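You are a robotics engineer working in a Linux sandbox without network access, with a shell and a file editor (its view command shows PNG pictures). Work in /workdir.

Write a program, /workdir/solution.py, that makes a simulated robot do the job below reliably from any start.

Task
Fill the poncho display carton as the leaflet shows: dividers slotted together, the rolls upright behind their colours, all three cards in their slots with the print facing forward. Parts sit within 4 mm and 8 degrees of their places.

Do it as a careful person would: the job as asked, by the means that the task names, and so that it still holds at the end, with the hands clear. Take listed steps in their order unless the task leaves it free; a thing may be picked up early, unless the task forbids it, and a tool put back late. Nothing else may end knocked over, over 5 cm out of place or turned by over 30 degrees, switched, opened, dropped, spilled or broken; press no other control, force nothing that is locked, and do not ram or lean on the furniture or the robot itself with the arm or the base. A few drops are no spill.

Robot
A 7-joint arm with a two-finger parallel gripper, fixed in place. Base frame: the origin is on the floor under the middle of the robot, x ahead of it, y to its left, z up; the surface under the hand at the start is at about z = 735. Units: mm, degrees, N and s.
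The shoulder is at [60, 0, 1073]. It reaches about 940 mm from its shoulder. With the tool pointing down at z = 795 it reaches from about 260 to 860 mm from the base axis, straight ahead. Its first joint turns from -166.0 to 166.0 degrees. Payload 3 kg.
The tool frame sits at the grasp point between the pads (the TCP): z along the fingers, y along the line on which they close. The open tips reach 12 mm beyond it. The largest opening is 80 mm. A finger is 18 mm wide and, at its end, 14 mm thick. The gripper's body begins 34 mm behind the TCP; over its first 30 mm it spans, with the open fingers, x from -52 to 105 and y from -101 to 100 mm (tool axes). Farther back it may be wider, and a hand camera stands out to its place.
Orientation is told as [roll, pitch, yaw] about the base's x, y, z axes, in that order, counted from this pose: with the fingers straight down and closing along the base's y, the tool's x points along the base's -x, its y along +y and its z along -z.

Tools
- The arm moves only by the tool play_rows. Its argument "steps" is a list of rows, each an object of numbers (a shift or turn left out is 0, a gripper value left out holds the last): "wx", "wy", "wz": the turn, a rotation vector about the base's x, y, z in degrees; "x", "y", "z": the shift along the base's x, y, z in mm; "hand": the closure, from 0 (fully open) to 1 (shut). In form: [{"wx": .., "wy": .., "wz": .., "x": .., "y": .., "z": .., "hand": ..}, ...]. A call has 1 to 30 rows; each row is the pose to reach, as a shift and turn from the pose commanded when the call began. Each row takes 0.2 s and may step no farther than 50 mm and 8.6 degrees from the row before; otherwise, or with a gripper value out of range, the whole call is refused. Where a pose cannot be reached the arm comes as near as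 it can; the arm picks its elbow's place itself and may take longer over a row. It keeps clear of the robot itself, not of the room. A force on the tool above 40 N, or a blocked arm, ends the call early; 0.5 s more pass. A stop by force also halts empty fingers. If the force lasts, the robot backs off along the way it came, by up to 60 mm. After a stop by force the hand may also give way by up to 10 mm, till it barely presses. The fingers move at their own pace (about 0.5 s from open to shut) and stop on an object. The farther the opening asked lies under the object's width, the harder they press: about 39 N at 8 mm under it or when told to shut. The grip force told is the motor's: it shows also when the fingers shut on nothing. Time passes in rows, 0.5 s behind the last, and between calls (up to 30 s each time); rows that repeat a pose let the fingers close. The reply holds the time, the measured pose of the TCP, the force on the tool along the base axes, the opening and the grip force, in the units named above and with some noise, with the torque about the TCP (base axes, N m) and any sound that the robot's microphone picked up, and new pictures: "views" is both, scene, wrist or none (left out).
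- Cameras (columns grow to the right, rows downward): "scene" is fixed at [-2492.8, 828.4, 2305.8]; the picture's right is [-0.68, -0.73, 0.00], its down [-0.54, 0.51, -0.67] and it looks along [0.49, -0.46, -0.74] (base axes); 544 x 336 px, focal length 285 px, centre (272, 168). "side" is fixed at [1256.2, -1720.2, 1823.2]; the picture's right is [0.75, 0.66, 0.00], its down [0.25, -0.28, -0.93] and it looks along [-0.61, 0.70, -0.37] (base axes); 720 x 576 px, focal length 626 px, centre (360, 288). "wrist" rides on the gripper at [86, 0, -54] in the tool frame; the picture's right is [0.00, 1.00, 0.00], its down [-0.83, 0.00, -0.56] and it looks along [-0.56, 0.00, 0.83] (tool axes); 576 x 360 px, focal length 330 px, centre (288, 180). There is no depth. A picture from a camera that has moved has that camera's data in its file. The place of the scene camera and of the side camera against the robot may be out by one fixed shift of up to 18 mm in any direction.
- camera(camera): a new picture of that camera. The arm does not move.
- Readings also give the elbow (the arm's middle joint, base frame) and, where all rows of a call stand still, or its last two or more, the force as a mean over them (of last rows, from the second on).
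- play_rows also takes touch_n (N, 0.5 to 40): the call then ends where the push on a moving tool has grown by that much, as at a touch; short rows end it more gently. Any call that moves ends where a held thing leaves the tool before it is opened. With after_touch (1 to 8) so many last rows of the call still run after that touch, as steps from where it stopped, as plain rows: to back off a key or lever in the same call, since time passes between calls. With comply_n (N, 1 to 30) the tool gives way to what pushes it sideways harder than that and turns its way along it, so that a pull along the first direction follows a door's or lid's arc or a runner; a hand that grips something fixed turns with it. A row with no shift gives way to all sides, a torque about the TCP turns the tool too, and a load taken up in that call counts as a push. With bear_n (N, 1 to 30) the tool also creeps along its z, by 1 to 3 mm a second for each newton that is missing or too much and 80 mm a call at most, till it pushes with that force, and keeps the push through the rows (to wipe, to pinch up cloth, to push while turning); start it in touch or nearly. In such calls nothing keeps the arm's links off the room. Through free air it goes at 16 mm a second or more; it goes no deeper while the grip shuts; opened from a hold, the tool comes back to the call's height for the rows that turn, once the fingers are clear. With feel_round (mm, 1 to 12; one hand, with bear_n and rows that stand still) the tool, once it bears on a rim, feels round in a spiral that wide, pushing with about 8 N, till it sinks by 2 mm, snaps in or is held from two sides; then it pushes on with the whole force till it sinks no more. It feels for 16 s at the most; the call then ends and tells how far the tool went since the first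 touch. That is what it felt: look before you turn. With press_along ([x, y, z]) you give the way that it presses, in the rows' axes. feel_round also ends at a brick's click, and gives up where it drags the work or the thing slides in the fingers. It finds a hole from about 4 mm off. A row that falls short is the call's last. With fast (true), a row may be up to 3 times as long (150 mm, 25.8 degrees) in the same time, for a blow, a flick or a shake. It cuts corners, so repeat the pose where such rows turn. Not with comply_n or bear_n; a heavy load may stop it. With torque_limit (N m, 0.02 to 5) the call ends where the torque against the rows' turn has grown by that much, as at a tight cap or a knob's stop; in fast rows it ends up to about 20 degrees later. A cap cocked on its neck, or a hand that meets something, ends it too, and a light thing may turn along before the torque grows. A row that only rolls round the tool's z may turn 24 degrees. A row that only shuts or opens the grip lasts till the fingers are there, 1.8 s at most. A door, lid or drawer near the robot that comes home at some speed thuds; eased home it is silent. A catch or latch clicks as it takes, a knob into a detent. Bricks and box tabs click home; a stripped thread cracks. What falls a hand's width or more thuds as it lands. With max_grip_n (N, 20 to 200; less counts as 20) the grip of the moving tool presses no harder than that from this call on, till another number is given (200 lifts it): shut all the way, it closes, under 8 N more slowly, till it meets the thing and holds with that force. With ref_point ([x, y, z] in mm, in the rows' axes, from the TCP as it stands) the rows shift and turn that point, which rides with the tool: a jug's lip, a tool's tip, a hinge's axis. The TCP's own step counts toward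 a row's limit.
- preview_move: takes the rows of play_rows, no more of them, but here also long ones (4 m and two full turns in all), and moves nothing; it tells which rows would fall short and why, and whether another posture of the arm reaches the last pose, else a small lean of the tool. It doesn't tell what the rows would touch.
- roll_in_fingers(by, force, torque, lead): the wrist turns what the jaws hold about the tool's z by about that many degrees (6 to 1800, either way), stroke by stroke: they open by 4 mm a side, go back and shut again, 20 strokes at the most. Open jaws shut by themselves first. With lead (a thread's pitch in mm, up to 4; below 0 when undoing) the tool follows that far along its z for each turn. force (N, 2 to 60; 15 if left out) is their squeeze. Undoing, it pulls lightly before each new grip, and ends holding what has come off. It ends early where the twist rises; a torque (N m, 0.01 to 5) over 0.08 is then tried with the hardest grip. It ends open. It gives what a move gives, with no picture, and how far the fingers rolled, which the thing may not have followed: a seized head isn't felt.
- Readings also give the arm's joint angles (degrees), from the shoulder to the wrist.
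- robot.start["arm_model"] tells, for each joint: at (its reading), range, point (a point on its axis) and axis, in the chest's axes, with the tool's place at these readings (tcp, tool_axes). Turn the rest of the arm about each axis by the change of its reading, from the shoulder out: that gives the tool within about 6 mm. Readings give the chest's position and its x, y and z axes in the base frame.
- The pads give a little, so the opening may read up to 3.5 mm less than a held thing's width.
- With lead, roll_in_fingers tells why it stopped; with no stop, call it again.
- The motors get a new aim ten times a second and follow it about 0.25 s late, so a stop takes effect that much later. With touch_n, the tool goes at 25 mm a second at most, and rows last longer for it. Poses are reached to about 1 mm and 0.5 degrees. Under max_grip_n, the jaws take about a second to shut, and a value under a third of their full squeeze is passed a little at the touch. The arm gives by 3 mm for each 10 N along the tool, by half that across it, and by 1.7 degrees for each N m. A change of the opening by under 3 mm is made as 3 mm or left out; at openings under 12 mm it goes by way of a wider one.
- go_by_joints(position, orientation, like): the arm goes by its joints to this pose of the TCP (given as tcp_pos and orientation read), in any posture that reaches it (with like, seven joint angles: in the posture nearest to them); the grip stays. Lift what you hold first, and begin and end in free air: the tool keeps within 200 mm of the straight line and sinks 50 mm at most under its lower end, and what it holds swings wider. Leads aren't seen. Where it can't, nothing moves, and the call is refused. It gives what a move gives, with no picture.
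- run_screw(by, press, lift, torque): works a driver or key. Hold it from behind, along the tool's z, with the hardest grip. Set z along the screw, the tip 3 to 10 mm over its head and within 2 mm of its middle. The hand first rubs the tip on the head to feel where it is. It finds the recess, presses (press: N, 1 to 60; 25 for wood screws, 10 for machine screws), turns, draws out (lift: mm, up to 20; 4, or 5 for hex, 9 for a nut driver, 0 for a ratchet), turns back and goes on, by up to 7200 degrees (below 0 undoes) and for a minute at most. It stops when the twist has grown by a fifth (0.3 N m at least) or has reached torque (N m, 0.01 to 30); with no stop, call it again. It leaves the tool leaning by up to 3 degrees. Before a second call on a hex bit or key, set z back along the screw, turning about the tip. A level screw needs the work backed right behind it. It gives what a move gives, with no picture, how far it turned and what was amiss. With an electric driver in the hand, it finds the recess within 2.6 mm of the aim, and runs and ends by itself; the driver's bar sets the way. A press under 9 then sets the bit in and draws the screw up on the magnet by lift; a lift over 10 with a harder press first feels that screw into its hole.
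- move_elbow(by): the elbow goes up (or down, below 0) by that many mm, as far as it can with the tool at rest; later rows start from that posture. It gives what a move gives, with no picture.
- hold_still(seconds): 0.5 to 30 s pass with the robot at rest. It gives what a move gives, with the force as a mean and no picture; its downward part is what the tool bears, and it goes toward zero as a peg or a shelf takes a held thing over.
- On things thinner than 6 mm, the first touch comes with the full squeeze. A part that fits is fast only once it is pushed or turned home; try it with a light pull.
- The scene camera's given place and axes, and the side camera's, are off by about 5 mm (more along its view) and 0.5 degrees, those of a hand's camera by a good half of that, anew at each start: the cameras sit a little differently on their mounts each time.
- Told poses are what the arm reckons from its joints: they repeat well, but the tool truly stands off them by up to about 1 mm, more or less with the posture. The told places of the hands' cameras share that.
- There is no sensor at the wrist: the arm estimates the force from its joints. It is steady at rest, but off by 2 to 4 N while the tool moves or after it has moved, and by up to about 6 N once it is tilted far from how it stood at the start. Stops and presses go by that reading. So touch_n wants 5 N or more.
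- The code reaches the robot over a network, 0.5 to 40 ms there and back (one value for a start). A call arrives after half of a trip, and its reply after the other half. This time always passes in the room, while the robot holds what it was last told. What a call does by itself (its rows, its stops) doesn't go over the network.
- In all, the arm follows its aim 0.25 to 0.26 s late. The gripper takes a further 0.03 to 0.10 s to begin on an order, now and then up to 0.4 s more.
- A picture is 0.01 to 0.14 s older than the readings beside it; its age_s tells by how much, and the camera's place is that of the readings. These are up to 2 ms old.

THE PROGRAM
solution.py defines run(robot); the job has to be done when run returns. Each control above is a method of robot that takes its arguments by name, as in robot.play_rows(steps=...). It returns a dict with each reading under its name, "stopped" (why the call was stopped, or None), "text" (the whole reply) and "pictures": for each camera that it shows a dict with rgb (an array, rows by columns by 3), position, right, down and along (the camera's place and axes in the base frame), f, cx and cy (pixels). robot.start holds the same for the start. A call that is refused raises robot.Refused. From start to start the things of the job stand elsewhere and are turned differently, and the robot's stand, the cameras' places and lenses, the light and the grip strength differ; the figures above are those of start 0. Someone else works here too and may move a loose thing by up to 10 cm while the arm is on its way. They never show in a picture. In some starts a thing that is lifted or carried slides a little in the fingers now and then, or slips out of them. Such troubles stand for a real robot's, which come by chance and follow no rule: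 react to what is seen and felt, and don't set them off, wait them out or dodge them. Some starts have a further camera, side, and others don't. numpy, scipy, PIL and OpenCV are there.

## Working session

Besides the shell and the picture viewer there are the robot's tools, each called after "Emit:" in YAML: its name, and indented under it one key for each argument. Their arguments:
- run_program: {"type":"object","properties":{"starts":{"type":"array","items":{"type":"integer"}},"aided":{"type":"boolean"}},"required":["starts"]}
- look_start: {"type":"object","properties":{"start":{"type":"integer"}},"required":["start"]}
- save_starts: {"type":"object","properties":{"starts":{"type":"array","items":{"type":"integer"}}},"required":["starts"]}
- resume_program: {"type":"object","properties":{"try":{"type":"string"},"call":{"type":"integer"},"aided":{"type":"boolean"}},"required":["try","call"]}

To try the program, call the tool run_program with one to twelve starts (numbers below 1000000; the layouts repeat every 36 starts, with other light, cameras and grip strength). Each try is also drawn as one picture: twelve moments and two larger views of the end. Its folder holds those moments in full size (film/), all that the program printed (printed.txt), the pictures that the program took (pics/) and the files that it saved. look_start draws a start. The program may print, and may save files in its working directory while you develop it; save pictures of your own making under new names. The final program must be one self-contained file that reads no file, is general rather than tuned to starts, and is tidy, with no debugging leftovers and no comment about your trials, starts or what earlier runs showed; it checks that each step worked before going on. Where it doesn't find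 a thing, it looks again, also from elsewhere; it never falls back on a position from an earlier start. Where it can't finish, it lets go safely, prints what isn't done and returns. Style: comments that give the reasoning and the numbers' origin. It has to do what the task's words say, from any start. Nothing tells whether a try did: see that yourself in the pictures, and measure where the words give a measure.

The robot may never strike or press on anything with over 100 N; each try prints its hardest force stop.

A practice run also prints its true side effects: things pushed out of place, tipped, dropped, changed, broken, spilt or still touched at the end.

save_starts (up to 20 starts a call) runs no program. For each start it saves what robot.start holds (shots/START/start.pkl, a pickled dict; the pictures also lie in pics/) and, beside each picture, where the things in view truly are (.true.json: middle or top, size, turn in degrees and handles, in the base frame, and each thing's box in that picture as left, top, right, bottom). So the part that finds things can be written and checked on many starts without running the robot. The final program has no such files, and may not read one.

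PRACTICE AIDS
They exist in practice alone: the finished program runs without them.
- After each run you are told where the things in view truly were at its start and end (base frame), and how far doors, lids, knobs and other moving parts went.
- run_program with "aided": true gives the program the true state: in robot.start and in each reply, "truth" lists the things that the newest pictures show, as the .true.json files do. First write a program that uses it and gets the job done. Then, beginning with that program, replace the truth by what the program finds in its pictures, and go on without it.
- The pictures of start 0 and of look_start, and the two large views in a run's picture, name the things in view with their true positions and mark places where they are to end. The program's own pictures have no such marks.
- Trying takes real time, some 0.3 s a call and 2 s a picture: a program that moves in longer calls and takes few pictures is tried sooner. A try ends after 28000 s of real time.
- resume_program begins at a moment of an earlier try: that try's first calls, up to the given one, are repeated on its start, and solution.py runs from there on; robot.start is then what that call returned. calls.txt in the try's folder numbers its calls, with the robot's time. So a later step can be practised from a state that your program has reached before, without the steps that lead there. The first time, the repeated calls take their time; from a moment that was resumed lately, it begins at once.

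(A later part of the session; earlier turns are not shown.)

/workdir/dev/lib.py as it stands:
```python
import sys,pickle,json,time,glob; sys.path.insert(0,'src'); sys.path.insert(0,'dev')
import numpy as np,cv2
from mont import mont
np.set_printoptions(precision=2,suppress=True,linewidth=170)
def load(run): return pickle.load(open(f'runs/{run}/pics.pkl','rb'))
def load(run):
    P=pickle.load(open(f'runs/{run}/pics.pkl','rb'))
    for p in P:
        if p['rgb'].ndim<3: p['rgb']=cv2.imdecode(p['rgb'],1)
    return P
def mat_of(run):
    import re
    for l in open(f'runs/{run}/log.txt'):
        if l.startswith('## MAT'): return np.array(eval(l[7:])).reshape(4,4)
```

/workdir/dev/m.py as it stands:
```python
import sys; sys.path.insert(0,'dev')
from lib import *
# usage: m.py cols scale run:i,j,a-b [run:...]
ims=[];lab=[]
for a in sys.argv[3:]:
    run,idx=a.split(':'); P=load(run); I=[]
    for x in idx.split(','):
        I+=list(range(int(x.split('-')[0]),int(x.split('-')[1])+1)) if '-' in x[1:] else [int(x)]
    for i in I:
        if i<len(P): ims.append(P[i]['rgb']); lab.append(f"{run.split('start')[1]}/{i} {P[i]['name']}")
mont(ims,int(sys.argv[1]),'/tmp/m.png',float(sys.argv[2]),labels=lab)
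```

```bash
cd /workdir; python3 dev/rec.py 032 | sed 's/|[-.,0-9]*)/)/g'
```

```text
032_start146 1752 =bl-0 =fl-0 =ls-0 <113 ['go', 'swing'] the held thing left the tool; the commanded pose i> T@113[it slipped out of the fingers] F38(-17,209,12|0,-1,0)0.68 F43(-18,209,13|0,-1,0)0.70 P@147(-11,-19) F51(-18,206,13|0,-1,0)0.68 P@173(-11,-19) F59(-21,198,12|0,-1,-.1)0.71 P@199(-11,-18) F67(-22,190,11|0,1,.1)0.65 R@225(w55 o36 g-79,8 b48 z.1,-.4,-.9) <235 ['pick_up', '<genexpr>'] stopped in row 1: the force on the tool passed its> SCOOP MISSED F77(-20,218,12|0,-1,0)0.71 P@257(-43,-43) T@261[the arm was stopped in row 3: the force on the tool changed] F84(-21,218,13|0,1,0)0.69 F89(-21,218,13|0,1,0)0.73 P@290(-55,0) F97(-31,220,13|-.1,-1,0)0.75 P@316(-29,-50) F105(-27,183,10|-.3,.9,.1)0.72 P@342(-57,-0) F113(-46,178,10|.7,-.7,-.1)0.75 P@368(-61,0) F121(-74,176,9|.7,-.7,-.1)0.76 P@395(-57,-15) F129(-92,164,6|-.9,.5,.1)0.79 P@421(-59,-16) F137(-97,158,-0|.9,-.4,0)0.83 P@447(-23,-23) F145(-97,158,0|-.9,.4,0)0.82 P@473(-23,-23) F153(-97,158,0|-.9,.4,0)0.81 P@499(-19,-11) F161(-99,156,-0|.9,-.4,0)0.82 P@526(-52,-30) short(13,7,2) F169(-116,148,0|-1,.3,0)0.68 P@553(-52,-30) F177(-120,131,0|-1,.1,0)0.71 P@579(-54,-14) F185(-167,125,1|1,.1,0)0.78 R@605(w15 o80 g72,48 b81 z.7,-.6,-.3) L4 L4 S3:9 L4 L4 S1:16 <672 ['settle', 'go'] stopped in row 6: the held thing left the tool; th> T@672[it slipped out of the fingers] F194(-140,249,12|-.1,1,0)0.69 F199(-140,249,12|-.1,1,0)0.74 P@700(-30,0) F207(-150,246,12|.3,-.9,0)0.70 P@726(-15,-57) F215(-137,214,12|-.6,.8,.1)0.70 R@752(w30 o26 g-72,48 b81 z.8,0,-.5) L0 L0 S0:5 F224(-113,280,27|0,-1,0)0.66 =ms10 =rs15 
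  DROP y@873 . . . . 
  DROP r@962 . . . <1035 ['look_at', 'go'] stopped in row 3: the held thing left the tool; th> T@1035[it slipped out of the fingers] . . . . . =hc1 
  DROP OS@1170 F301(38,280,10|-.9,-.2,.3)0.70 F306(173,128,32|-.2,1,.1)0.62 P@1205(-15,-8) T@1209[the arm was stopped in row 3: the force on the tool changed] F313(37,280,10|.9,.2,-.3)0.70 F318(37,280,10|.9,.2,-.3)0.71 P@1238(-15,-55) T@1241[the arm was stopped in row 6: the force on the tool changed] F325(37,281,10|-.9,-.2,.3)0.69 F330(38,280,10|-.9,-.2,.3)0.70 P@1270(-18,-31) F338(41,278,10|.9,.3,-.2)0.68 P@1296(-19,-0) F346(38,278,10|.9,.3,-.3)0.68 P@1322(-19,0) short(18,-0,1) F354(38,278,10|-.9,-.3,.3)0.69 P@1349(-5,-20) F362(45,278,8|-.9,-.5,.2)0.71 P@1375(-13,13) F370(44,280,9|.9,.5,-.2)0.70 P@1401(-21,6) F378(43,280,9|-.8,-.5,.3)0.69 P@1427(-31,-8) F386(150,163,22|.1,-1,-.1)0.56 F391(174,127,37|.1,-1,-.1)0.56 P@1463(-17,-5) T@1467[the arm was stopped in row 3: the force on the tool changed] 
  DROP Nc@1482 F402(26,324,16|-.1,1,0)0.72 F407(26,324,15|-.1,1,0)0.75 P@1517(0,-55) F415(35,276,12|0,-1,-.1)0.77 P@1543(-15,-55) short(7,39,3) F423(32,269,12|-.2,1,.1)0.76 P@1570(-15,-56) short(5,33,3) F431(29,257,14|.3,-1,-.1)0.71 R@1597(w45 o30 g6,5 b82 z.3,.2,-.9) <1605 ['pick_up', '<genexpr>'] stopped in row 1: the force on the tool passed its> SCOOP MISSED F440(36,266,12|-.2,1,.1)0.73 R@1625(w55 o36 g-6,5 b82 z.2,.1,-1) L7 L7 S-4:15 F449(-147,251,13|1,0,.1)0.58 F454(-147,251,13|-1,0,0)0.60 P@1677(15,-55) short(-8,23,10) F462(-147,251,13|1,0,0)0.57 F467(-147,251,13|1,0,0)0.59 P@1714(15,-55) T@1718[the arm was stopped in row 3: the force on the tool changed] F474(175,150,22|.1,1,.2)0.57 F479(175,152,23|.1,.9,.3)0.62 T@1747[the NEW card lies where the fingers can neither get under i] FINAL 12
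032_start147 1158 =bl0 =fl-0 =ls0 <113 ['go', 'swing'] the held thing left the tool; the commanded pose i> T@113[it slipped out of the fingers] F38(-64,197,12|-.4,-.9,-.1)0.75 P@137(-48,28) F46(-85,209,13|-.4,-.9,0)0.73 P@164(-58,-0) F54(-86,210,12|.6,.8,0)0.72 P@190(-39,-39) F62(-128,190,10|-.8,-.6,-.1)0.64 P@216(-26,-15) F70(-150,180,8|.9,.5,.2)0.64 P@242(-18,11) F78(-152,184,7|.9,.3,.2)0.63 P@268(-33,9) F86(-168,175,3|.9,.4,.2)0.74 R@294(w45 o54 g69,44 b93 z.7,-.5,-.6) L4 L4 S2:7 F95(-112,269,28|0,-1,0)0.69 =ms0 =rs15 . . . . 
  DROP r@481 . . . . . . 
  DROP g@605 . . =hc1 
  DROP OS@690 F167(34,219,13|0,-1,0)0.83 F172(34,219,13|0,-1,0)0.88 P@725(-55,0) F180(17,220,13|0,1,0)0.72 P@751(-55,-0) F188(-32,213,13|-.2,1,0)0.75 P@777(-54,-14) F196(-75,190,9|-.5,.8,.2)0.89 P@803(-55,-15) F204(-109,186,2|-.3,1,0)0.89 P@829(-53,-14) F212(-158,175,2|-.2,1,0)0.82 P@855(-29,-8) F220(-176,166,1|-.3,.9,0)0.89 P@881(9,33) F228(-183,181,2|.6,-.8,0)0.82 P@907(-22,-22) F236(-204,168,-4|.5,-.9,.1)0.77 R@933(w45 o42 g18,61 b81 z.8,-.2,-.5) L4 L3 S1:3 F245(-113,269,39|0,-1,0)0.53 F250(-113,270,39|0,-1,0)0.55 R@1005(w0 o16 g6,12 b100 z0,0,-1) <1013 ['pick_up', '<genexpr>'] stopped in row 1: the force on the tool passed its> SCOOP MISSED F259(-113,270,35|0,-1,0)0.50 F264(-114,270,35|0,1,0)0.53 R@1043(w0 o16 g14,20 b100 z.1,-.9,-.5) L-1 L-1 S3:-1 F273(126,169,31|0,1,0)0.55 F278(174,156,-1|0,1,.1)0.56 T@1109[the ONE SIZE card lies where the fingers can neither get un] 
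  DROP Nc@1121 T@1134[the fingers missed the NEW card] F288(-3,151,0|0,-1,0)0.89 T@1153[the NEW card lies where the fingers can neither get under i] FINAL 12
032_start148 1527 =bl-0 =fl0 =ls-0 =ms-0 =rs-1 . . . . . 
  DROP r@244 F70(-31,-14,82|-.7,.8,0)0.32 F75(-31,-13,83|-.6,.8,.1)0.40 . . . F100(-30,-15,81|-.6,.8,-.1)0.30 F105(-31,-13,83|-.6,.8,.1)0.36 T@386[a roll has fallen where it cannot be found or taken] =hc1 
  DROP OS@422 F121(-8,225,13|1,-.3,0)0.68 F126(-8,225,14|1,-.3,0)0.72 P@458(-57,-0) F134(-37,226,13|1,-.3,0)0.75 P@484(-57,-0) F142(-79,241,13|-.8,.5,0)0.68 P@510(-39,-39) F150(-115,212,13|-.6,.8,0)0.77 P@536(-39,-39) F158(-138,185,2|-.7,.7,0)0.88 P@562(-30,-8) short(18,1,3) F166(-142,183,1|.7,-.7,0)0.88 P@589(-31,-8) F174(-147,180,2|.7,-.8,0)0.86 P@616(-30,-0) short(20,-2,2) F182(-147,180,2|-.7,.7,.1)0.85 P@643(-26,-15) F190(-166,174,2|.5,-.9,0)0.86 P@669(-15,8) F198(-174,177,2|-.5,.8,0)0.83 P@695(-22,22) F206(-192,184,-2|-.7,.7,-.2)0.79 P@721(-21,-21) F214(-214,180,-6|.5,-.8,.2)0.76 R@747(w15 o16 g21,58 b81 z1,-.2,.1) L-2 L-2 S-0:-3 F223(152,167,36|-.1,1,-.1)0.50 F228(175,152,24|.1,1,.2)0.63 P@815(-17,-0) T@819[the arm was stopped in row 3: the force on the tool changed] F235(169,167,7|0,0,1)0.58 F240(175,150,35|-.1,-1,-.3)0.60 R@848(w30 o80 g-28,8 b48 z.4,-.8,-.5) SCOOP MISSED F249(172,174,5|0,-.3,-.9)0.57 F254(174,171,1|.1,-.2,-1)0.60 T@889[the ONE SIZE card lies where the fingers can neither get un] 
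  DROP Nc@901 F265(31,176,25|0,0,1)0.81 R@927(w0 o16 g-14,58 b89 z0,.3,-1) L27 L27 S3:39 L12 L13 S-1:22 L26 L6 L5 L6 S2:18 CARTON MOVED F282(-130,277,11|1,0,0)0.57 F287(-131,277,11|1,0,0)0.60 P@1068(0,-55) F300(-166,242,2|-.9,.1,-.4)0.70 P@1104(-31,-0) F313(-168,243,-1|.9,-.2,.3)0.65 P@1140(15,-56) T@1144[the arm was stopped in row 3: the force on the tool changed] F325(26,75,81|1,0,0)0.57 F330(26,79,79|1,0,.2)0.60 R@1183(w15 o26 g18,68 b41 z.2,.2,-.9) SCOOP MISSED F344(15,70,114|0,1,.1)0.58 F349(25,62,72|0,1,-.1)0.59 P@1235(-55,-0) F362(24,72,83|-1,0,-.2)0.59 F367(27,73,82|1,0,.1)0.61 P@1282(-49,28) F380(23,71,91|1,-.1,.1)0.61 R@1318(w55 o56 g18,68 b41 z.1,-.1,-1) SCOOP MISSED F394(-9,79,58|1,-.1,-.2)0.55 F399(25,80,101|-.7,-.5,.6)0.58 R@1370(w15 o50 g-6,54 b99 z.1,.2,-1) SCOOP MISSED F413(28,82,102|.7,.5,-.6)0.58 F418(17,70,114|.1,1,0)0.61 P@1422(-56,-0) F431(25,70,85|-1,0,.1)0.57 F436(24,78,79|-1,0,-.1)0.62 R@1468(w15 o50 g18,68 b41 z.1,.2,-1) SCOOP MISSED F450(-9,54,65|-.7,.2,.6)0.56 F455(-9,56,69|-.6,.2,.8)0.59 T@1520[the NEW card lies where the fingers can neither get under i] FINAL 8
032_start149 1741 =bl-0 =fl-0 =ls-0 =ms-0 =rs-0 . . . . . 
  DROP r@257 F77(-39,-181,22|-.6,-.8,0)0.56 F82(-39,-181,22|-.6,-.8,0)0.60 F82(9,-260,22|-.2,-1,0)0.61 F87(9,-260,22|-.2,-1,0)0.64 . . . 
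  DROP g@374 F113(-39,-181,22|-.6,-.8,0)0.45 F118(-39,-181,22|-.6,-.8,0)0.48 F118(56,-339,21|-.5,-.9,0)0.59 F123(57,-339,21|-.5,-.9,0)0.62 RAISE@431(45,78) T@441[the arm was short of its aim] F140(56,-339,21|-.5,-.9,0)0.53 F145(57,-339,21|-.5,-.9,0)0.59 RAISE@491(45,85) set down -0.57 . . T@557[the green roll has been moved] T@577[the green roll has been moved] T@597[the green roll has been moved] =hc1 
  DROP OS@635 F189(33,219,11|0,-1,0)0.85 F194(33,219,12|0,-1,0)0.89 P@670(-55,0) F202(-17,213,12|-.1,1,0)0.82 P@696(-56,-0) F210(-67,213,14|0,1,0)0.72 P@722(-55,0) F218(-118,210,11|0,.9,.4)0.81 P@748(-28,-48) F226(-128,190,8|0,-1,-.2)0.87 P@774(-14,-54) F234(-130,187,1|0,-1,0)0.89 P@800(-54,-15) F242(-173,190,1|.3,.9,0)0.87 P@826(-0,-19) F250(-176,186,0|-.4,-.9,0)0.88 P@852(-22,-22) F258(-193,179,-2|.6,.8,.2)0.81 P@878(-21,-21) F266(-212,176,-7|.8,.6,.2)0.77 R@904(w55 o56 g-18,54 b93 z.7,-.4,-.6) L17 L17 S2:16 F275(-112,285,44|0,1,0)0.51 F280(-111,285,43|0,-1,0)0.53 R@980(w0 o16 g-6,54 b100 z0,0,-1) L11 L11 S1:11 F289(-111,275,32|0,-1,0)0.49 F294(-111,275,32|0,-1,0)0.51 R@1050(w0 o16 g14,20 b100 z0,-.9,-.5) L-2 L-2 S0:3 F303(-111,274,27|0,.1,1)0.49 F308(131,160,43|-.1,-.9,.3)0.52 F313(175,152,22|.1,1,.2)0.63 F318(174,151,22|.1,.9,.3)0.63 P@1130(-30,-0) T@1134[the arm was stopped in row 3: the force on the tool changed] F325(175,152,24|-.1,-.9,-.3)0.58 F330(175,152,23|-.1,-.9,-.3)0.60 P@1163(-30,0) T@1167[the arm was stopped in row 3: the force on the tool changed] F337(175,152,33|.1,1,.3)0.55 F342(174,152,35|.1,1,.3)0.59 R@1196(w30 o80 g28,58 b48 z.4,-.8,-.5) SCOOP MISSED F351(175,151,36|.1,.9,.3)0.59 F356(175,151,38|-.2,-1,-.2)0.63 P@1237(-30,8) F364(175,152,37|-.1,-1,-.2)0.60 F369(175,152,36|.1,1,.2)0.63 P@1273(-30,8) F377(175,152,37|-.1,-1,-.2)0.59 F382(175,152,36|-.1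,-1,-.2)0.62 P@1309(-19,-5) F390(173,151,39|.1,.9,.3)0.59 F395(175,152,37|-.2,-1,-.2)0.62 P@1345(-25,-25) F403(174,151,38|.1,.9,.3)0.59 F408(175,151,36|.1,.9,.3)0.62 R@1381(w45 o30 g28,58 b48 z.6,-.7,-.4) SCOOP MISSED F417(175,150,40|0,.9,.3)0.57 F422(175,151,39|-.1,-.9,-.3)0.61 R@1423(w30 o50 g28,58 b48 z.4,-.7,-.5) SCOOP MISSED F431(175,150,40|-.1,-.9,-.3)0.57 F436(175,150,40|-.1,-.9,-.3)0.60 P@1465(-55,0) F444(175,151,38|.1,.9,.3)0.58 F449(175,151,38|.1,.9,.3)0.60 R@1501(w30 o80 g28,46 b50 z.4,-.7,-.5) ENTRY(-1,2,2) SCOOP MISSED F458(172,175,15|.1,-.1,1)0.52 F463(175,150,42|-.1,-.9,-.3)0.55 P@1542(-55,0) F471(175,150,39|-.2,-.9,-.2)0.52 F476(172,175,17|.1,-.1,1)0.53 P@1578(-55,15) F484(174,176,15|.1,0,1)0.56 F489(175,152,43|.1,1,.2)0.55 R@1614(w30 o80 g28,58 b47 z.4,-.7,-.6) SCOOP MISSED F498(175,150,43|-.1,-1,-.2)0.51 F503(175,150,44|-.1,-.9,-.3)0.54 R@1655(w30 o80 g28,58 b48 z.4,-.8,-.5) SCOOP MISSED F512(174,130,25|0,-1,0)0.49 F517(175,127,23|0,1,-.1)0.51 T@1696[the ONE SIZE card lies where the fingers can neither get un] 
  DROP Nc@1708 F528(-3,153,0|0,-1,0)0.89 T@1734[the NEW card lies where the fingers can neither get under i] FINAL 10
032_start150 1393 =bl-0 =fl-1 =ls0 =ms-0 =rs-0 . <173 ['look_at', 'go'] stopped in row 4: the held thing left the tool; th> T@173[it slipped out of the fingers] <174  heard: thud, thud> F56(-5,-30,46|-.1,0,1)0.13 F61(-5,23,49|0,-.1,1)0.13 F71(-4,-53,63|0,1,-.1)0.12 F76(-4,-52,63|0,1,-.1)0.12 
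  DROP y@256 F93(-54,-96,83|0,-.9,.4)0.35 F98(-55,-96,83|0,-.9,.4)0.40 T@310[the fingers missed the yellow roll] F115(-53,-97,83|0,-.9,.5)0.34 F120(-53,-96,83|0,-.9,.4)0.38 T@363[the fingers missed the yellow roll] F137(-54,-96,83|0,-.9,.5)0.34 F142(-54,-97,83|0,-.9,.5)0.40 T@416[the fingers missed the yellow roll] F159(-53,-97,84|0,-.9,.5)0.33 F164(-53,-96,83|0,-.9,.4)0.38 T@469[the fingers missed the yellow roll] =hc1 
  DROP OS@507 F181(-46,155,1|-.9,.5,0)0.85 F186(-46,156,1|.9,-.5,0)0.90 P@543(-59,-0) short(12,0,2) F194(-68,160,2|-.9,.4,0)0.92 P@570(-58,0) F202(-68,160,2|-.9,.4,0)0.92 P@596(-55,15) F210(-114,173,0|-.9,.3,0)0.97 P@622(-57,-0) F218(-148,174,1|-.7,.7,0)0.86 P@649(-30,-8) F226(-173,173,0|.5,-.8,0)0.86 P@675(-5,19) F234(-184,180,0|.6,-.8,0)0.82 P@701(-22,22) F242(-206,185,-5|.8,-.6,.2)0.75 R@727(w55 o56 g18,54 b95 z.8,0,-.6) <744 ['go', 'swing'] the held thing left the tool; the commanded pose i> T@744[it slipped out of the fingers] F251(-124,220,12|-.6,.8,0)0.74 F256(-124,220,13|-.6,.8,0)0.79 P@772(-39,-39) F264(-138,178,6|.9,-.4,-.1)0.92 P@798(-30,8) F272(-158,184,8|.9,-.5,-.1)0.78 P@824(-22,-22) F280(-158,184,8|-.9,.5,.1)0.78 P@850(-22,-22) F288(-162,182,8|-.8,.5,0)0.80 P@876(-22,-22) F296(-162,181,7|-.8,.5,0)0.80 P@902(-22,-22) F304(-167,178,1|-.8,.6,-.1)0.82 P@928(-15,9) F312(-178,184,0|.9,-.5,0)0.83 P@954(-31,8) F320(-205,189,-5|-.9,.4,-.2)0.71 R@980(w55 o56 g-21,8 b76 z.8,-.1,-.6) SCOOP MISSED F329(-196,187,-2|.9,-.2,.3)0.72 P@1012(-31,0) F337(-212,191,-6|.9,-.4,.2)0.74 R@1038(w45 o42 g21,46 b85 z.9,.1,-.5) L1 L-1 L-1 S1:3 F346(-112,269,31|0,1,0)0.49 F351(-112,269,32|0,-1,0)0.52 R@1109(w0 o16 g-14,20 b100 z0,-.9,-.5) L2 L3 S1:10 F360(-128,283,30|-.6,0,-.8)0.38 F365(-128,282,28|-.6,0,-.8)0.38 F370(174,188,24|-.8,.6,-.1)0.45 F375(-155,-206,83|.8,-.6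,.1)0.51 F380(-152,-212,91|.7,-.7,0)0.52 F385(175,196,42|-.3,-.2,.9)0.39 F390(174,195,51|-.6,-.5,.6)0.45 F395(174,-105,118|-.7,.6,.3)0.49 F400(-168,-273,129|.7,-.7,.1)0.66 F405(120,-531,29|.4,-.9,.1)0.40 T@1250[the ONE SIZE card was not found] 
  DROP Nc@1262 F416(34,331,13|0,1,0)0.82 F421(34,331,12|0,-1,0)0.87 P@1297(-55,-0) F429(-15,324,12|-.2,1,0)0.72 P@1323(-54,-14) F437(-61,309,13|.2,-1,.1)0.64 P@1349(-53,-14) <1357  heard: thud> short(33,9,3) F445(-28,162,2|-.1,1,.1)0.97 F450(-28,164,2|.1,-1,0)1.01 T@1386[the NEW card lies where the fingers can neither get under i] FINAL 1
032_start151 1121 =bl0 =fl0 =ls0 =ms-0 =rs-0 . . . . . . . . 
  DROP b@291 . . . 
  DROP g@363 F91(-44,-256,22|-.9,-.4,0)0.61 F96(-44,-256,22|-.9,-.4,0)0.65 RAISE@410(65,78) set down -0.32 . =hc1 
  DROP OS@488 =OS15 
  DROP Nc@533 F127(28,328,11|0,1,0)0.71 F132(28,328,11|0,1,0)0.78 P@568(-55,0) F140(-23,330,13|0,1,-.1)0.71 P@594(-55,0) F148(-72,331,12|0,-1,0)0.71 P@620(-55,-0) F156(-122,331,11|0,1,0)0.81 P@646(-15,-54) short(6,25,1) F164(-131,310,12|.3,1,-.1)0.64 P@673(-14,-53) F172(-151,266,11|.5,.9,0)0.63 P@699(0,-59) F180(-147,224,12|0,1,0)0.75 P@725(-15,-55) F188(-141,199,9|-.6,.8,.2)0.78 P@751(-21,-21) F196(-151,179,6|.8,-.6,-.1)0.85 P@777(-16,9) F204(-160,188,7|-.7,.7,.1)0.80 P@803(-21,-21) F212(-160,188,7|.7,-.7,-.1)0.77 P@829(-21,-21) F220(-160,188,7|-.7,.7,.1)0.78 P@855(-21,-21) F228(-178,178,0|-.5,.9,0)0.81 P@881(-22,22) F236(-197,183,-3|.8,-.6,.2)0.77 P@907(-16,-4) F244(-208,181,-6|.7,-.6,.2)0.76 R@933(w45 o30 g-21,8 b76 z.8,-.3,-.5) L3 L3 S1:5 F253(-112,279,28|0,0,-1)0.56 F258(-112,278,28|0,0,-1)0.59 R@995(w0 o16 g14,46 b100 z0,.5,-.9) L-1 L-1 S-0:4 F267(-111,271,36|0,1,0)0.55 F272(-112,271,34|0,1,0)0.58 =Nc33 MISSED L-0 L-0 =Nc33 MISSED L-0 L-0 =Nc16 FINAL 12
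032_start152 1679 =bl-0 =fl-2 =ls0 =ms-0 =rs-0 . . . . . 
  DROP r@252 . . . . 
  DROP g@341 F88(10,-290,22|1,-.2,0)0.62 F93(10,-290,22|1,-.2,0)0.67 RAISE@387(90,48) set down -0.38 F110(-95,-228,23|1,0,0)0.61 F115(-95,-228,23|1,0,0)0.65 RAISE@444(45,78) T@454[the arm was short of its aim] <461  heard: thud> F132(9,-26,139|-.8,-.1,.6)0.02 F137(174,-140,24|-.8,.3,.6)0.02 F147(162,-130,59|-.5,.3,.8)0.02 F152(163,-131,58|-.5,.3,.8)0.02 . . F174(144,-157,61|-.8,-.1,.6)0.03 F179(152,-155,65|-.7,0,.8)0.03 F189(166,-124,52|-.4,.7,.6)0.01 F194(154,-141,66|-.6,.3,.8)0.02 T@642[a roll has fallen where it cannot be found or taken] =hc1 
  DROP OS@678 F210(102,217,12|0,1,0)0.81 F215(102,218,12|0,1,0)0.88 P@713(-55,0) short(37,-0,1) F223(89,214,14|.1,-1,0)0.73 P@740(-56,0) F231(66,211,12|.3,-1,0)0.86 P@766(-53,-14) short(45,11,3) F239(63,212,13|.3,-1,0)0.83 P@793(-53,-14) F247(35,184,9|-.8,.6,.1)0.86 P@819(-58,-0) F255(-4,175,8|1,.1,0)0.82 P@846(-56,-0) F263(-16,171,1|1,.2,0)0.84 P@872(-56,-0) F271(-54,156,1|-.8,-.5,0)0.89 P@898(-55,-15) F279(-101,149,1|-1,-.2,0)0.89 P@924(-53,-14) F287(-144,129,1|-.9,-.5,0)0.91 P@950(-48,-28) F295(-170,99,1|-.5,-.9,0)0.88 P@976(-0,58) F303(-168,142,1|.1,1,0)0.90 P@1002(14,54) F311(-176,164,1|-.3,1,0)0.89 P@1028(9,32) F319(-182,179,2|.6,-.8,0)0.83 P@1054(-22,22) F327(-203,186,-3|-.8,.6,-.2)0.80 R@1080(w30 o26 g-28,58 b47 z1,-.1,-.3) L-0 L-0 S6:12 L-0 L-0 S1:-0 F336(140,147,78|.9,-.2,.2)0.53 F341(175,138,51|.8,-.1,.6)0.49 F346(175,152,24|.1,1,.2)0.68 F351(175,152,24|-.1,-1,-.3)0.68 P@1230(-30,-0) T@1234[the arm was stopped in row 3: the force on the tool changed] F358(172,163,-2|.6,-.6,-.5)0.57 F363(175,150,36|-.1,-1,-.2)0.59 P@1263(-55,0) F371(171,133,8|0,0,1)0.59 F376(174,147,-2|-.4,-.8,.4)0.62 T@1299[the ONE SIZE card lies where the fingers can neither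 get un] 
  DROP Nc@1311 F387(33,156,24|0,0,1)0.85 R@1337(w0 o16 g-14,46 b100 z0,0,-1) L25 L25 S1:37 L25 L25 S2:37 L25 L25 S2:37 F396(-119,276,26|-.2,0,-1)0.61 R@1449(w0 o16 g-14,20 b100 z-.2,0,-1) SCOOP MISSED F405(-119,276,25|.2,0,1)0.59 F410(-119,276,25|.2,0,1)0.62 R@1492(w0 o16 g-14,33 b100 z-.2,0,-1) SCOOP MISSED F419(-118,276,25|.2,0,1)0.59 F424(-118,276,25|.2,0,1)0.62 P@1535(-30,-0) T@1539[the arm was stopped in row 2: the force on the tool changed] F431(175,147,-1|-.6,-.8,.1)0.58 F436(175,151,36|-.1,-1,-.2)0.59 P@1568(-55,-0) F444(169,166,16|.2,-.1,1)0.62 P@1594(-30,0) F452(171,166,16|.2,-.1,1)0.63 P@1620(-30,-0) F460(175,151,38|-.1,-1,-.2)0.63 P@1646(-55,-0) F468(169,154,31|-.1,-1,-.2)0.61 T@1672[the NEW card lies where the fingers can neither get under i] FINAL 11
032_start153 975 =bl-0 =fl0 =ls-0 =ms-0 =rs-0 . . 
  DROP y@193 . 
  DROP r@232 . . set down 0.49 . . . . . . set down -0.17 . =hc1 
  DROP OS@484 F110(42,184,27|0,0,1)0.86 F115(42,184,26|0,0,-1)0.92 R@520(w0 o16 g-14,20 b100 z0,0,-1) L0 L-0 S-0:1 F124(-112,275,27|0,.1,1)0.49 F129(150,162,24|.3,.9,.1)0.61 T@578[the ONE SIZE card lies where the fingers can neither get un] 
  DROP Nc@590 F140(6,211,11|.9,0,.4)0.75 P@616(-55,0) F148(-22,212,12|1,0,.1)0.84 P@642(-55,-0) F156(-59,211,10|.9,0,-.4)0.74 R@668(w55 o36 g21,46 b82 z.2,0,-1) L5 L5 S2:17 L5 L5 S0:16 L5 L5 S1:17 F165(-115,275,33|.1,0,1)0.52 F170(-115,275,33|.1,0,1)0.55 R@790(w0 o16 g-6,61 b86 z-.1,.7,-.7) SCOOP MISSED F179(-113,275,36|0,0,-1)0.60 R@823(w0 o16 g6,61 b86 z0,.7,-.7) SCOOP MISSED F188(-114,275,36|0,.1,-1)0.59 F193(-115,275,37|0,.1,1)0.62 P@866(-55,15) short(51,-13,2) F201(-145,275,12|1,0,-.1)0.55 F206(-145,275,11|-1,0,0)0.58 P@903(15,-55) short(-10,29,2) F214(-149,257,12|1,-.1,.1)0.62 P@930(15,-56) T@934[the arm was stopped in row 3: the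 force on the tool changed] CARTON MOVED F224(168,151,22|-.1,-.9,-.3)0.61 F229(171,127,32|0,-1,.1)0.63 T@970[the NEW card lies where the fingers can neither get under i] FINAL 12
```

```bash
cd /workdir; show(){ awk -v a=$2 -v b=$3 '{ if ($1 ~ /^[0-9]+$/) n=$1; if (n>=a && n<=b) print }' runs/$1/log.txt | cut -c1-230; }; show 032_start152 444 464; echo; show 032_start149 549 560
```

```text
444 t=870.0 olls/tidy_rolls/take_stock/find_fallen_roll/views_round/look  p=[  34.97 -225.23  280.02] F=[-0.9, -0.8, -1.2] w=79.7 g=0.1 q3=18.1 PIC 115
## FOUND [ -95.19 -227.58   22.54] [1.   0.01 0.02] [-0.   -0.93  0.36] 0.65
## RAISE 45 78.00 False 62 [-0.69 -0.02 -0.72]
445 t=893.5 fit_rolls/tidy_rolls/raise_roll/set_jaws {'max_grip_n': 200} p=[  34.97 -225.23  280.02] F=[-0.9, -0.7, -1.2] w=61.9 g=0.0 q3=18.1
446 t=898.2 fit_rolls/tidy_rolls/raise_roll/go/swing  p=[ -64.66 -224.51  259.82] F=[0.1, -1.6, -0.4] w=61.9 g=0.1 q3=-20.2
447 t=905.8 fit_rolls/tidy_rolls/raise_roll/go {'touch_n': 15} p=[ -64.31 -224.57   83.32] F=[-0.2, -0.7, 2.4] w=61.9 g=0.1 q3=-18.5
448 t=906.7 fit_rolls/tidy_rolls/raise_roll/look  p=[ -64.38 -224.65   83.42] F=[-0.3, -0.7, 2.4] w=61.9 g=0.0 q3=-18.5 PIC 116
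449 t=909.7 fit_rolls/tidy_rolls/raise_roll {'touch_n': 8} p=[ -64.73 -224.86   23.62] F=[-0.7, -0.1, 2.0] w=61.9 g=0.0 q3=-18.8
## REACHED [-0.28 -0.2   0.48]
450 t=911.0 fit_rolls/tidy_rolls/raise_roll/grasp/set_jaws {'max_grip_n': 25} p=[ -64.8  -224.79   23.52] F=[-0.8, 0.0, 2.1] w=45.1 g=23.2 q3=-18.8
451 t=912.5 fit_rolls/tidy_rolls/raise_roll  p=[ -64.52 -224.22   83.32] F=[0.3, -1.3, -0.6] w=45.1 g=23.1 q3=-19.3
452 t=914.1 fit_rolls/tidy_rolls/raise_roll/set_roll_down/go  p=[ -64.59 -224.86  260.22] F=[-0.2, -0.8, 0.1] w=45.1 g=23.7 q3=-22.3
453 t=918.3 fit_rolls/tidy_rolls/raise_roll/set_roll_down/go/swing  p=[-117.93  152.7   259.72] F=[2.7, 1.5, -1.8] w=45.1 g=23.2 q3=52.9
454 t=924.5 fit_rolls/tidy_rolls/raise_roll/set_roll_down/go {'touch_n': 15} p=[-117.92  152.27  140.52] F=[-0.2, 1.5, -1.8] w=45.1 g=23.4 q3=110.4
## TROUBLE the arm was short of its aim
455 t=925.7 fit_rolls/recover/recover/empty_hand/set_roll_down/go  p=[-118.28  152.48  259.52] F=[0.5, 2.1, -3.6] w=45.1 g=24.0 q3=81.3
456 t=927.2 fit_rolls/recover/recover/empty_hand/set_roll_down/go/swing  p=[-118.21  152.27  259.92] F=[-0.6, 1.3, -1.4] w=45.1 g=24.0 q3=56.1
457 t=933.5 fit_rolls/recover/recover/empty_hand/set_roll_down/go {'touch_n': 15} p=[-118.28  152.2   139.62] F=[-0.5, 2.4, -0.1] w=45.1 g=23.8 q3=111.2
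458 t=934.2 fit_rolls/recover/recover/empty_hand {'touch_n': 8} p=[-117.85  152.06  138.62] F=[0.2, 2.6, -0.1] w=45.1 g=23.8 q3=111.3
459 t=935.3 fit_rolls/recover/recover/empty_hand/set_jaws {'max_grip_n': 200} p=[-117.85  152.06  138.72] F=[0.2, 2.6, 0.6] w=55.0 g=0.1 q3=111.3
460 t=936.0 fit_rolls/recover/recover/empty_hand {'touch_n': 15} p=[-117.92  152.13  138.62] F=[0.1, 2.7, 0.6] w=55.0 g=0.0 q3=111.3
461 t=937.0 fit_rolls/tidy_rolls/take_stock/rolls_in_carton/set_jaws {'max_grip_n': 200} p=[-117.85  152.06  138.62] F=[0.1, 2.6, 0.6] w=79.9 g=0.0 q3=111.3 | heard: thud
462 t=938.3 fit_rolls/tidy_rolls/take_stock/rolls_in_carton/look_at/go  p=[-118.56  152.2   260.22] F=[-0.4, 1.6, -2.6] w=79.9 g=0.0 q3=81.0
463 t=943.0 rolls/tidy_rolls/take_stock/rolls_in_carton/look_at/go/swing  p=[  0.25   2.49 303.72] F=[-2.0, 2.1, 0.1] w=79.9 g=0.0 q3=-21.0
464 t=943.9 fit_rolls/tidy_rolls/take_stock/rolls_in_carton/look_at/look  p=[  0.18   2.42 303.82] F=[-2.0, 2.1, 0.2] w=79.9 g=0.1 q3=-20.9 PIC 117
## track 16 [0.19 0.04] 0.00
## cells 9

549 t=1213.5 fit_rolls/fit_roll/look  p=[-53.47 -26.31 160.03] F=[0.6, 0.6, -0.7] w=45.1 g=24.6 q3=-7.3 PIC 158
550 t=1217.6 fit_rolls/fit_roll {'touch_n': 9} p=[-52.77 -26.73  82.33] F=[0.0, -0.3, 1.5] w=45.1 g=24.7 q3=-7.1 STOP: stopped in row 14 touch
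## placed blue True 0.33
551 t=1218.5 fit_rolls/fit_roll/let_go/set_jaws {'max_grip_n': 200} p=[-52.77 -26.73  82.23] F=[0.6, 0.5, -0.1] w=54.1 g=0.1 q3=-7.1
552 t=1219.8 fit_rolls/fit_roll/let_go  p=[-53.33 -26.87 122.03] F=[0.4, 0.3, 0.2] w=54.1 g=0.0 q3=-7.5
553 t=1220.6 fit_rolls/fit_roll/take_roll/take_roll/set_jaws {'max_grip_n': 200} p=[-53.4  -26.94 122.03] F=[0.6, 0.3, 0.3] w=60.2 g=0.0 q3=-7.5
554 t=1221.7 fit_rolls/fit_roll/take_roll/take_roll/go  p=[-53.69 -26.94 230.03] F=[-1.5, -0.9, -0.3] w=60.2 g=0.0 q3=-7.4
555 t=1223.1 fit_rolls/fit_roll/take_roll/take_roll/go/swing  p=[  24.4  -122.46  229.63] F=[0.0, -1.5, -0.8] w=60.2 g=0.1 q3=0.5
556 t=1226.3 fit_rolls/fit_roll/take_roll/take_roll/go {'touch_n': 15} p=[  24.04 -122.39  162.93] F=[0.0, 0.7, 0.3] w=60.2 g=0.0 q3=0.8
557 t=1227.2 fit_rolls/fit_roll/take_roll/take_roll/look  p=[  24.19 -122.39  163.33] F=[0.0, 0.7, 0.2] w=60.2 g=0.1 q3=0.8 PIC 159
## TROUBLE the green roll has been moved
558 t=1228.1 fit_rolls/recover/recover/empty_hand/set_jaws {'max_grip_n': 200} p=[  24.19 -122.39  163.33] F=[0.0, 0.8, 0.2] w=70.0 g=0.0 q3=0.8
559 t=1230.2 fit_rolls/recover/recover/empty_hand {'touch_n': 15} p=[  24.33 -122.11  202.73] F=[0.7, -0.4, 0.6] w=70.0 g=0.2 q3=1.2
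560 t=1231.1 fit_rolls/tidy_rolls/take_stock/rolls_in_carton/set_jaws {'max_grip_n': 200} p=[  24.26 -122.04  202.73] F=[0.8, -0.4, 0.7] w=80.1 g=0.0 q3=1.2
```

```bash
cd /workdir; show(){ awk -v a=$2 -v b=$3 '{ if ($1 ~ /^[0-9]+$/) n=$1; if (n>=a && n<=b) print }' runs/$1/log.txt | cut -c1-200; }; show 032_start149 495 520; show 032_start149 560 577 | grep "##\|PIC"; python3 dev/m.py 2 1 032_start149:159,160,161,162
```

```text
495 t=1117.8 fit_rolls/tidy_rolls/raise_roll/look  p=[  40.02 -366.45   81.43] F=[3.5, -0.2, 1.8] w=62.1 g=0.1 q3=31.7 PIC 146
496 t=1120.7 fit_rolls/tidy_rolls/raise_roll {'touch_n': 8} p=[  40.16 -366.59   20.83] F=[1.6, -0.5, 2.0] w=62.1 g=0.1 q3=30.2
## REACHED [ 0.19  0.02 -0.37]
497 t=1122.0 fit_rolls/tidy_rolls/raise_roll/grasp/set_jaws {'max_grip_n': 25} p=[  40.16 -366.59   21.13] F=[1.3, -0.5, 2.1] w=44.7 g=22.8 q3=30.2
498 t=1123.5 fit_rolls/tidy_rolls/raise_roll  p=[  39.88 -366.45   81.33] F=[-0.4, -1.3, 0.3] w=44.7 g=23.3 q3=30.9
499 t=1125.1 fit_rolls/tidy_rolls/raise_roll/set_roll_down/go  p=[  39.59 -366.59  259.93] F=[0.7, 0.5, -0.8] w=44.7 g=24.0 q3=34.7
500 t=1130.6 fit_rolls/tidy_rolls/raise_roll/set_roll_down/go/swing  p=[-118.57 -171.73  259.63] F=[0.5, -0.6, 0.2] w=44.7 g=23.7 q3=-36.9
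501 t=1136.7 fit_rolls/tidy_rolls/raise_roll/set_roll_down/go {'touch_n': 15} p=[-119.13 -171.59  119.83] F=[3.0, 0.5, 0.5] w=44.7 g=24.2 q3=-37.3
502 t=1139.4 fit_rolls/tidy_rolls/raise_roll/set_roll_down {'touch_n': 9} p=[-118.85 -172.15   84.43] F=[1.8, -0.7, 2.5] w=44.7 g=23.4 q3=-35.3 STOP: stopped in row 11 touch
## set down -0.57
503 t=1140.3 it_rolls/tidy_rolls/raise_roll/set_roll_down/let_go/set_jaws {'max_grip_n': 200} p=[-118.85 -170.88   84.13] F=[1.8, -0.5, 2.0] w=59.7 g=0.0 q3=-35.3
504 t=1141.7 fit_rolls/tidy_rolls/raise_roll/set_roll_down/let_go  p=[-118.7  -170.88  124.73] F=[2.0, -1.0, -0.1] w=59.7 g=0.0 q3=-36.3
505 t=1142.6 fit_rolls/tidy_rolls/take_stock/rolls_in_carton/set_jaws {'max_grip_n': 200} p=[-118.7  -170.88  124.63] F=[1.9, -1.0, -0.1] w=79.7 g=0.0 q3=-36.3
506 t=1143.9 fit_rolls/tidy_rolls/take_stock/rolls_in_carton/look_at/go  p=[-118.85 -171.87  260.73] F=[2.3, -1.1, 0.7] w=79.7 g=0.0 q3=-35.5
507 t=1146.7 rolls/tidy_rolls/take_stock/rolls_in_carton/look_at/go/swing  p=[  0.26   2.07 303.93] F=[-0.2, -1.3, -0.3] w=79.7 g=0.1 q3=-21.1
508 t=1147.6 fit_rolls/tidy_rolls/take_stock/rolls_in_carton/look_at/look  p=[  0.12   2.07 303.83] F=[-0.2, -1.2, -0.3] w=79.7 g=0.0 q3=-21.1 PIC 147
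## track 14 [ 0.45 -0.22] -0.10
## cells 8
509 t=1150.1 rolls/tidy_rolls/take_stock/rolls_in_carton/look_at/go/swing  p=[ -5.65   0.11 352.73] F=[-1.2, 0.0, 0.7] w=79.7 g=0.1 q3=1.4
510 t=1151.0 fit_rolls/tidy_rolls/take_stock/rolls_in_carton/look_at/look  p=[ -5.58   0.04 352.63] F=[-1.1, -0.1, 0.7] w=79.7 g=0.0 q3=1.4 PIC 148
## track 24 [-0.25  0.13] 0.11
## cells 8
511 t=1152.8 it_rolls/tidy_rolls/take_stock/survey_rolls/look_at/go/swing  p=[ -88.8  -267.23  353.23] F=[0.7, -0.5, -0.1] w=79.7 g=0.0 q3=-6.5
512 t=1153.7 fit_rolls/tidy_rolls/take_stock/survey_rolls/look_at/look  p=[ -88.51 -265.96  353.23] F=[0.1, -1.3, 0.5] w=79.7 g=0.0 q3=-6.5 PIC 149
513 t=1156.3 it_rolls/tidy_rolls/take_stock/survey_rolls/look_at/go/swing  p=[ -28.85 -250.11  438.73] F=[-0.5, 0.5, -0.4] w=79.7 g=0.1 q3=-15.4
514 t=1157.2 fit_rolls/tidy_rolls/take_stock/survey_rolls/look_at/look  p=[ -28.92 -250.32  438.93] F=[-0.5, 0.6, -0.4] w=79.7 g=0.0 q3=-15.4 PIC 150
## rolls 2 filled 8
515 t=1160.3 it_rolls/tidy_rolls/take_stock/survey_rolls/look_at/go/swing  p=[-71.28 -56.43 436.53] F=[0.3, 0.0, 1.2] w=79.7 g=0.1 q3=-0.3
516 t=1161.2 fit_rolls/tidy_rolls/take_stock/survey_rolls/look_at/look  p=[-71.14 -56.71 436.53] F=[0.3, 0.0, 1.1] w=79.7 g=0.0 q3=-0.3 PIC 151
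## rolls 2 filled 8
517 t=1163.8 it_rolls/tidy_rolls/take_stock/survey_rolls/look_at/go/swing  p=[-27.99 -10.33 439.33] F=[0.0, 0.4, -0.4] w=79.7 g=0.1 q3=-4.7
518 t=1164.7 fit_rolls/tidy_rolls/take_stock/survey_rolls/look_at/look  p=[-27.99 -10.04 439.23] F=[0.2, 0.5, -0.2] w=79.7 g=0.0 q3=-4.7 PIC 152
## rolls 4 filled 8
519 t=1165.8 fit_rolls/fit_roll/take_roll/take_roll/set_jaws {'max_grip_n': 200} p=[-27.92 -10.12 439.23] F=[0.2, 0.5, -0.3] w=59.7 g=0.1 q3=-4.7
520 t=1167.4 fit_rolls/fit_roll/take_roll/take_roll/go/swing  p=[-118.1   154.3   259.53] F=[1.2, -1.6, 1.9] w=59.7 g=0.1 q3=-7.9
563 t=1234.7 fit_rolls/tidy_rolls/take_stock/rolls_in_carton/look_at/look  p=[  0.02   2.85 303.63] F=[0.0, 0.2, -1.1] w=80.1 g=0.0 q3=-21.1 PIC 160
## track 14 [0.25 0.01] -0.04
## cells 10
565 t=1238.1 fit_rolls/tidy_rolls/take_stock/rolls_in_carton/look_at/look  p=[ -5.76  -0.12 352.83] F=[0.2, 0.3, -0.5] w=80.1 g=0.1 q3=1.3 PIC 161
## track 24 [-0.27  0.25] 0.00
## cells 10
567 t=1242.1 fit_rolls/tidy_rolls/take_stock/survey_rolls/look_at/look  p=[ -88.42 -266.57  353.43] F=[-2.3, -0.4, 0.0] w=80.1 g=0.1 q3=-6.6 PIC 162
569 t=1245.7 fit_rolls/tidy_rolls/take_stock/survey_rolls/look_at/look  p=[ -29.05 -250.97  439.53] F=[-1.4, 0.7, 0.5] w=80.1 g=0.0 q3=-16.9 PIC 163
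## rolls 1 filled 10
571 t=1249.7 fit_rolls/tidy_rolls/take_stock/survey_rolls/look_at/look  p=[-71.62 -56.39 437.13] F=[-0.5, -0.3, -0.6] w=80.1 g=0.0 q3=-1.2 PIC 164
## rolls 1 filled 10
573 t=1253.2 fit_rolls/tidy_rolls/take_stock/survey_rolls/look_at/look  p=[-27.72 -10.2  439.03] F=[0.3, 0.6, -0.4] w=80.1 g=0.0 q3=-2.1 PIC 165
## rolls 2 filled 10
577 t=1261.2 fit_rolls/fit_roll/take_roll/take_roll/look  p=[  22.52 -121.86  162.73] F=[0.7, -0.6, -0.1] w=60.0 g=0.1 q3=1.6 PIC 166
## TROUBLE the green roll has been moved
```

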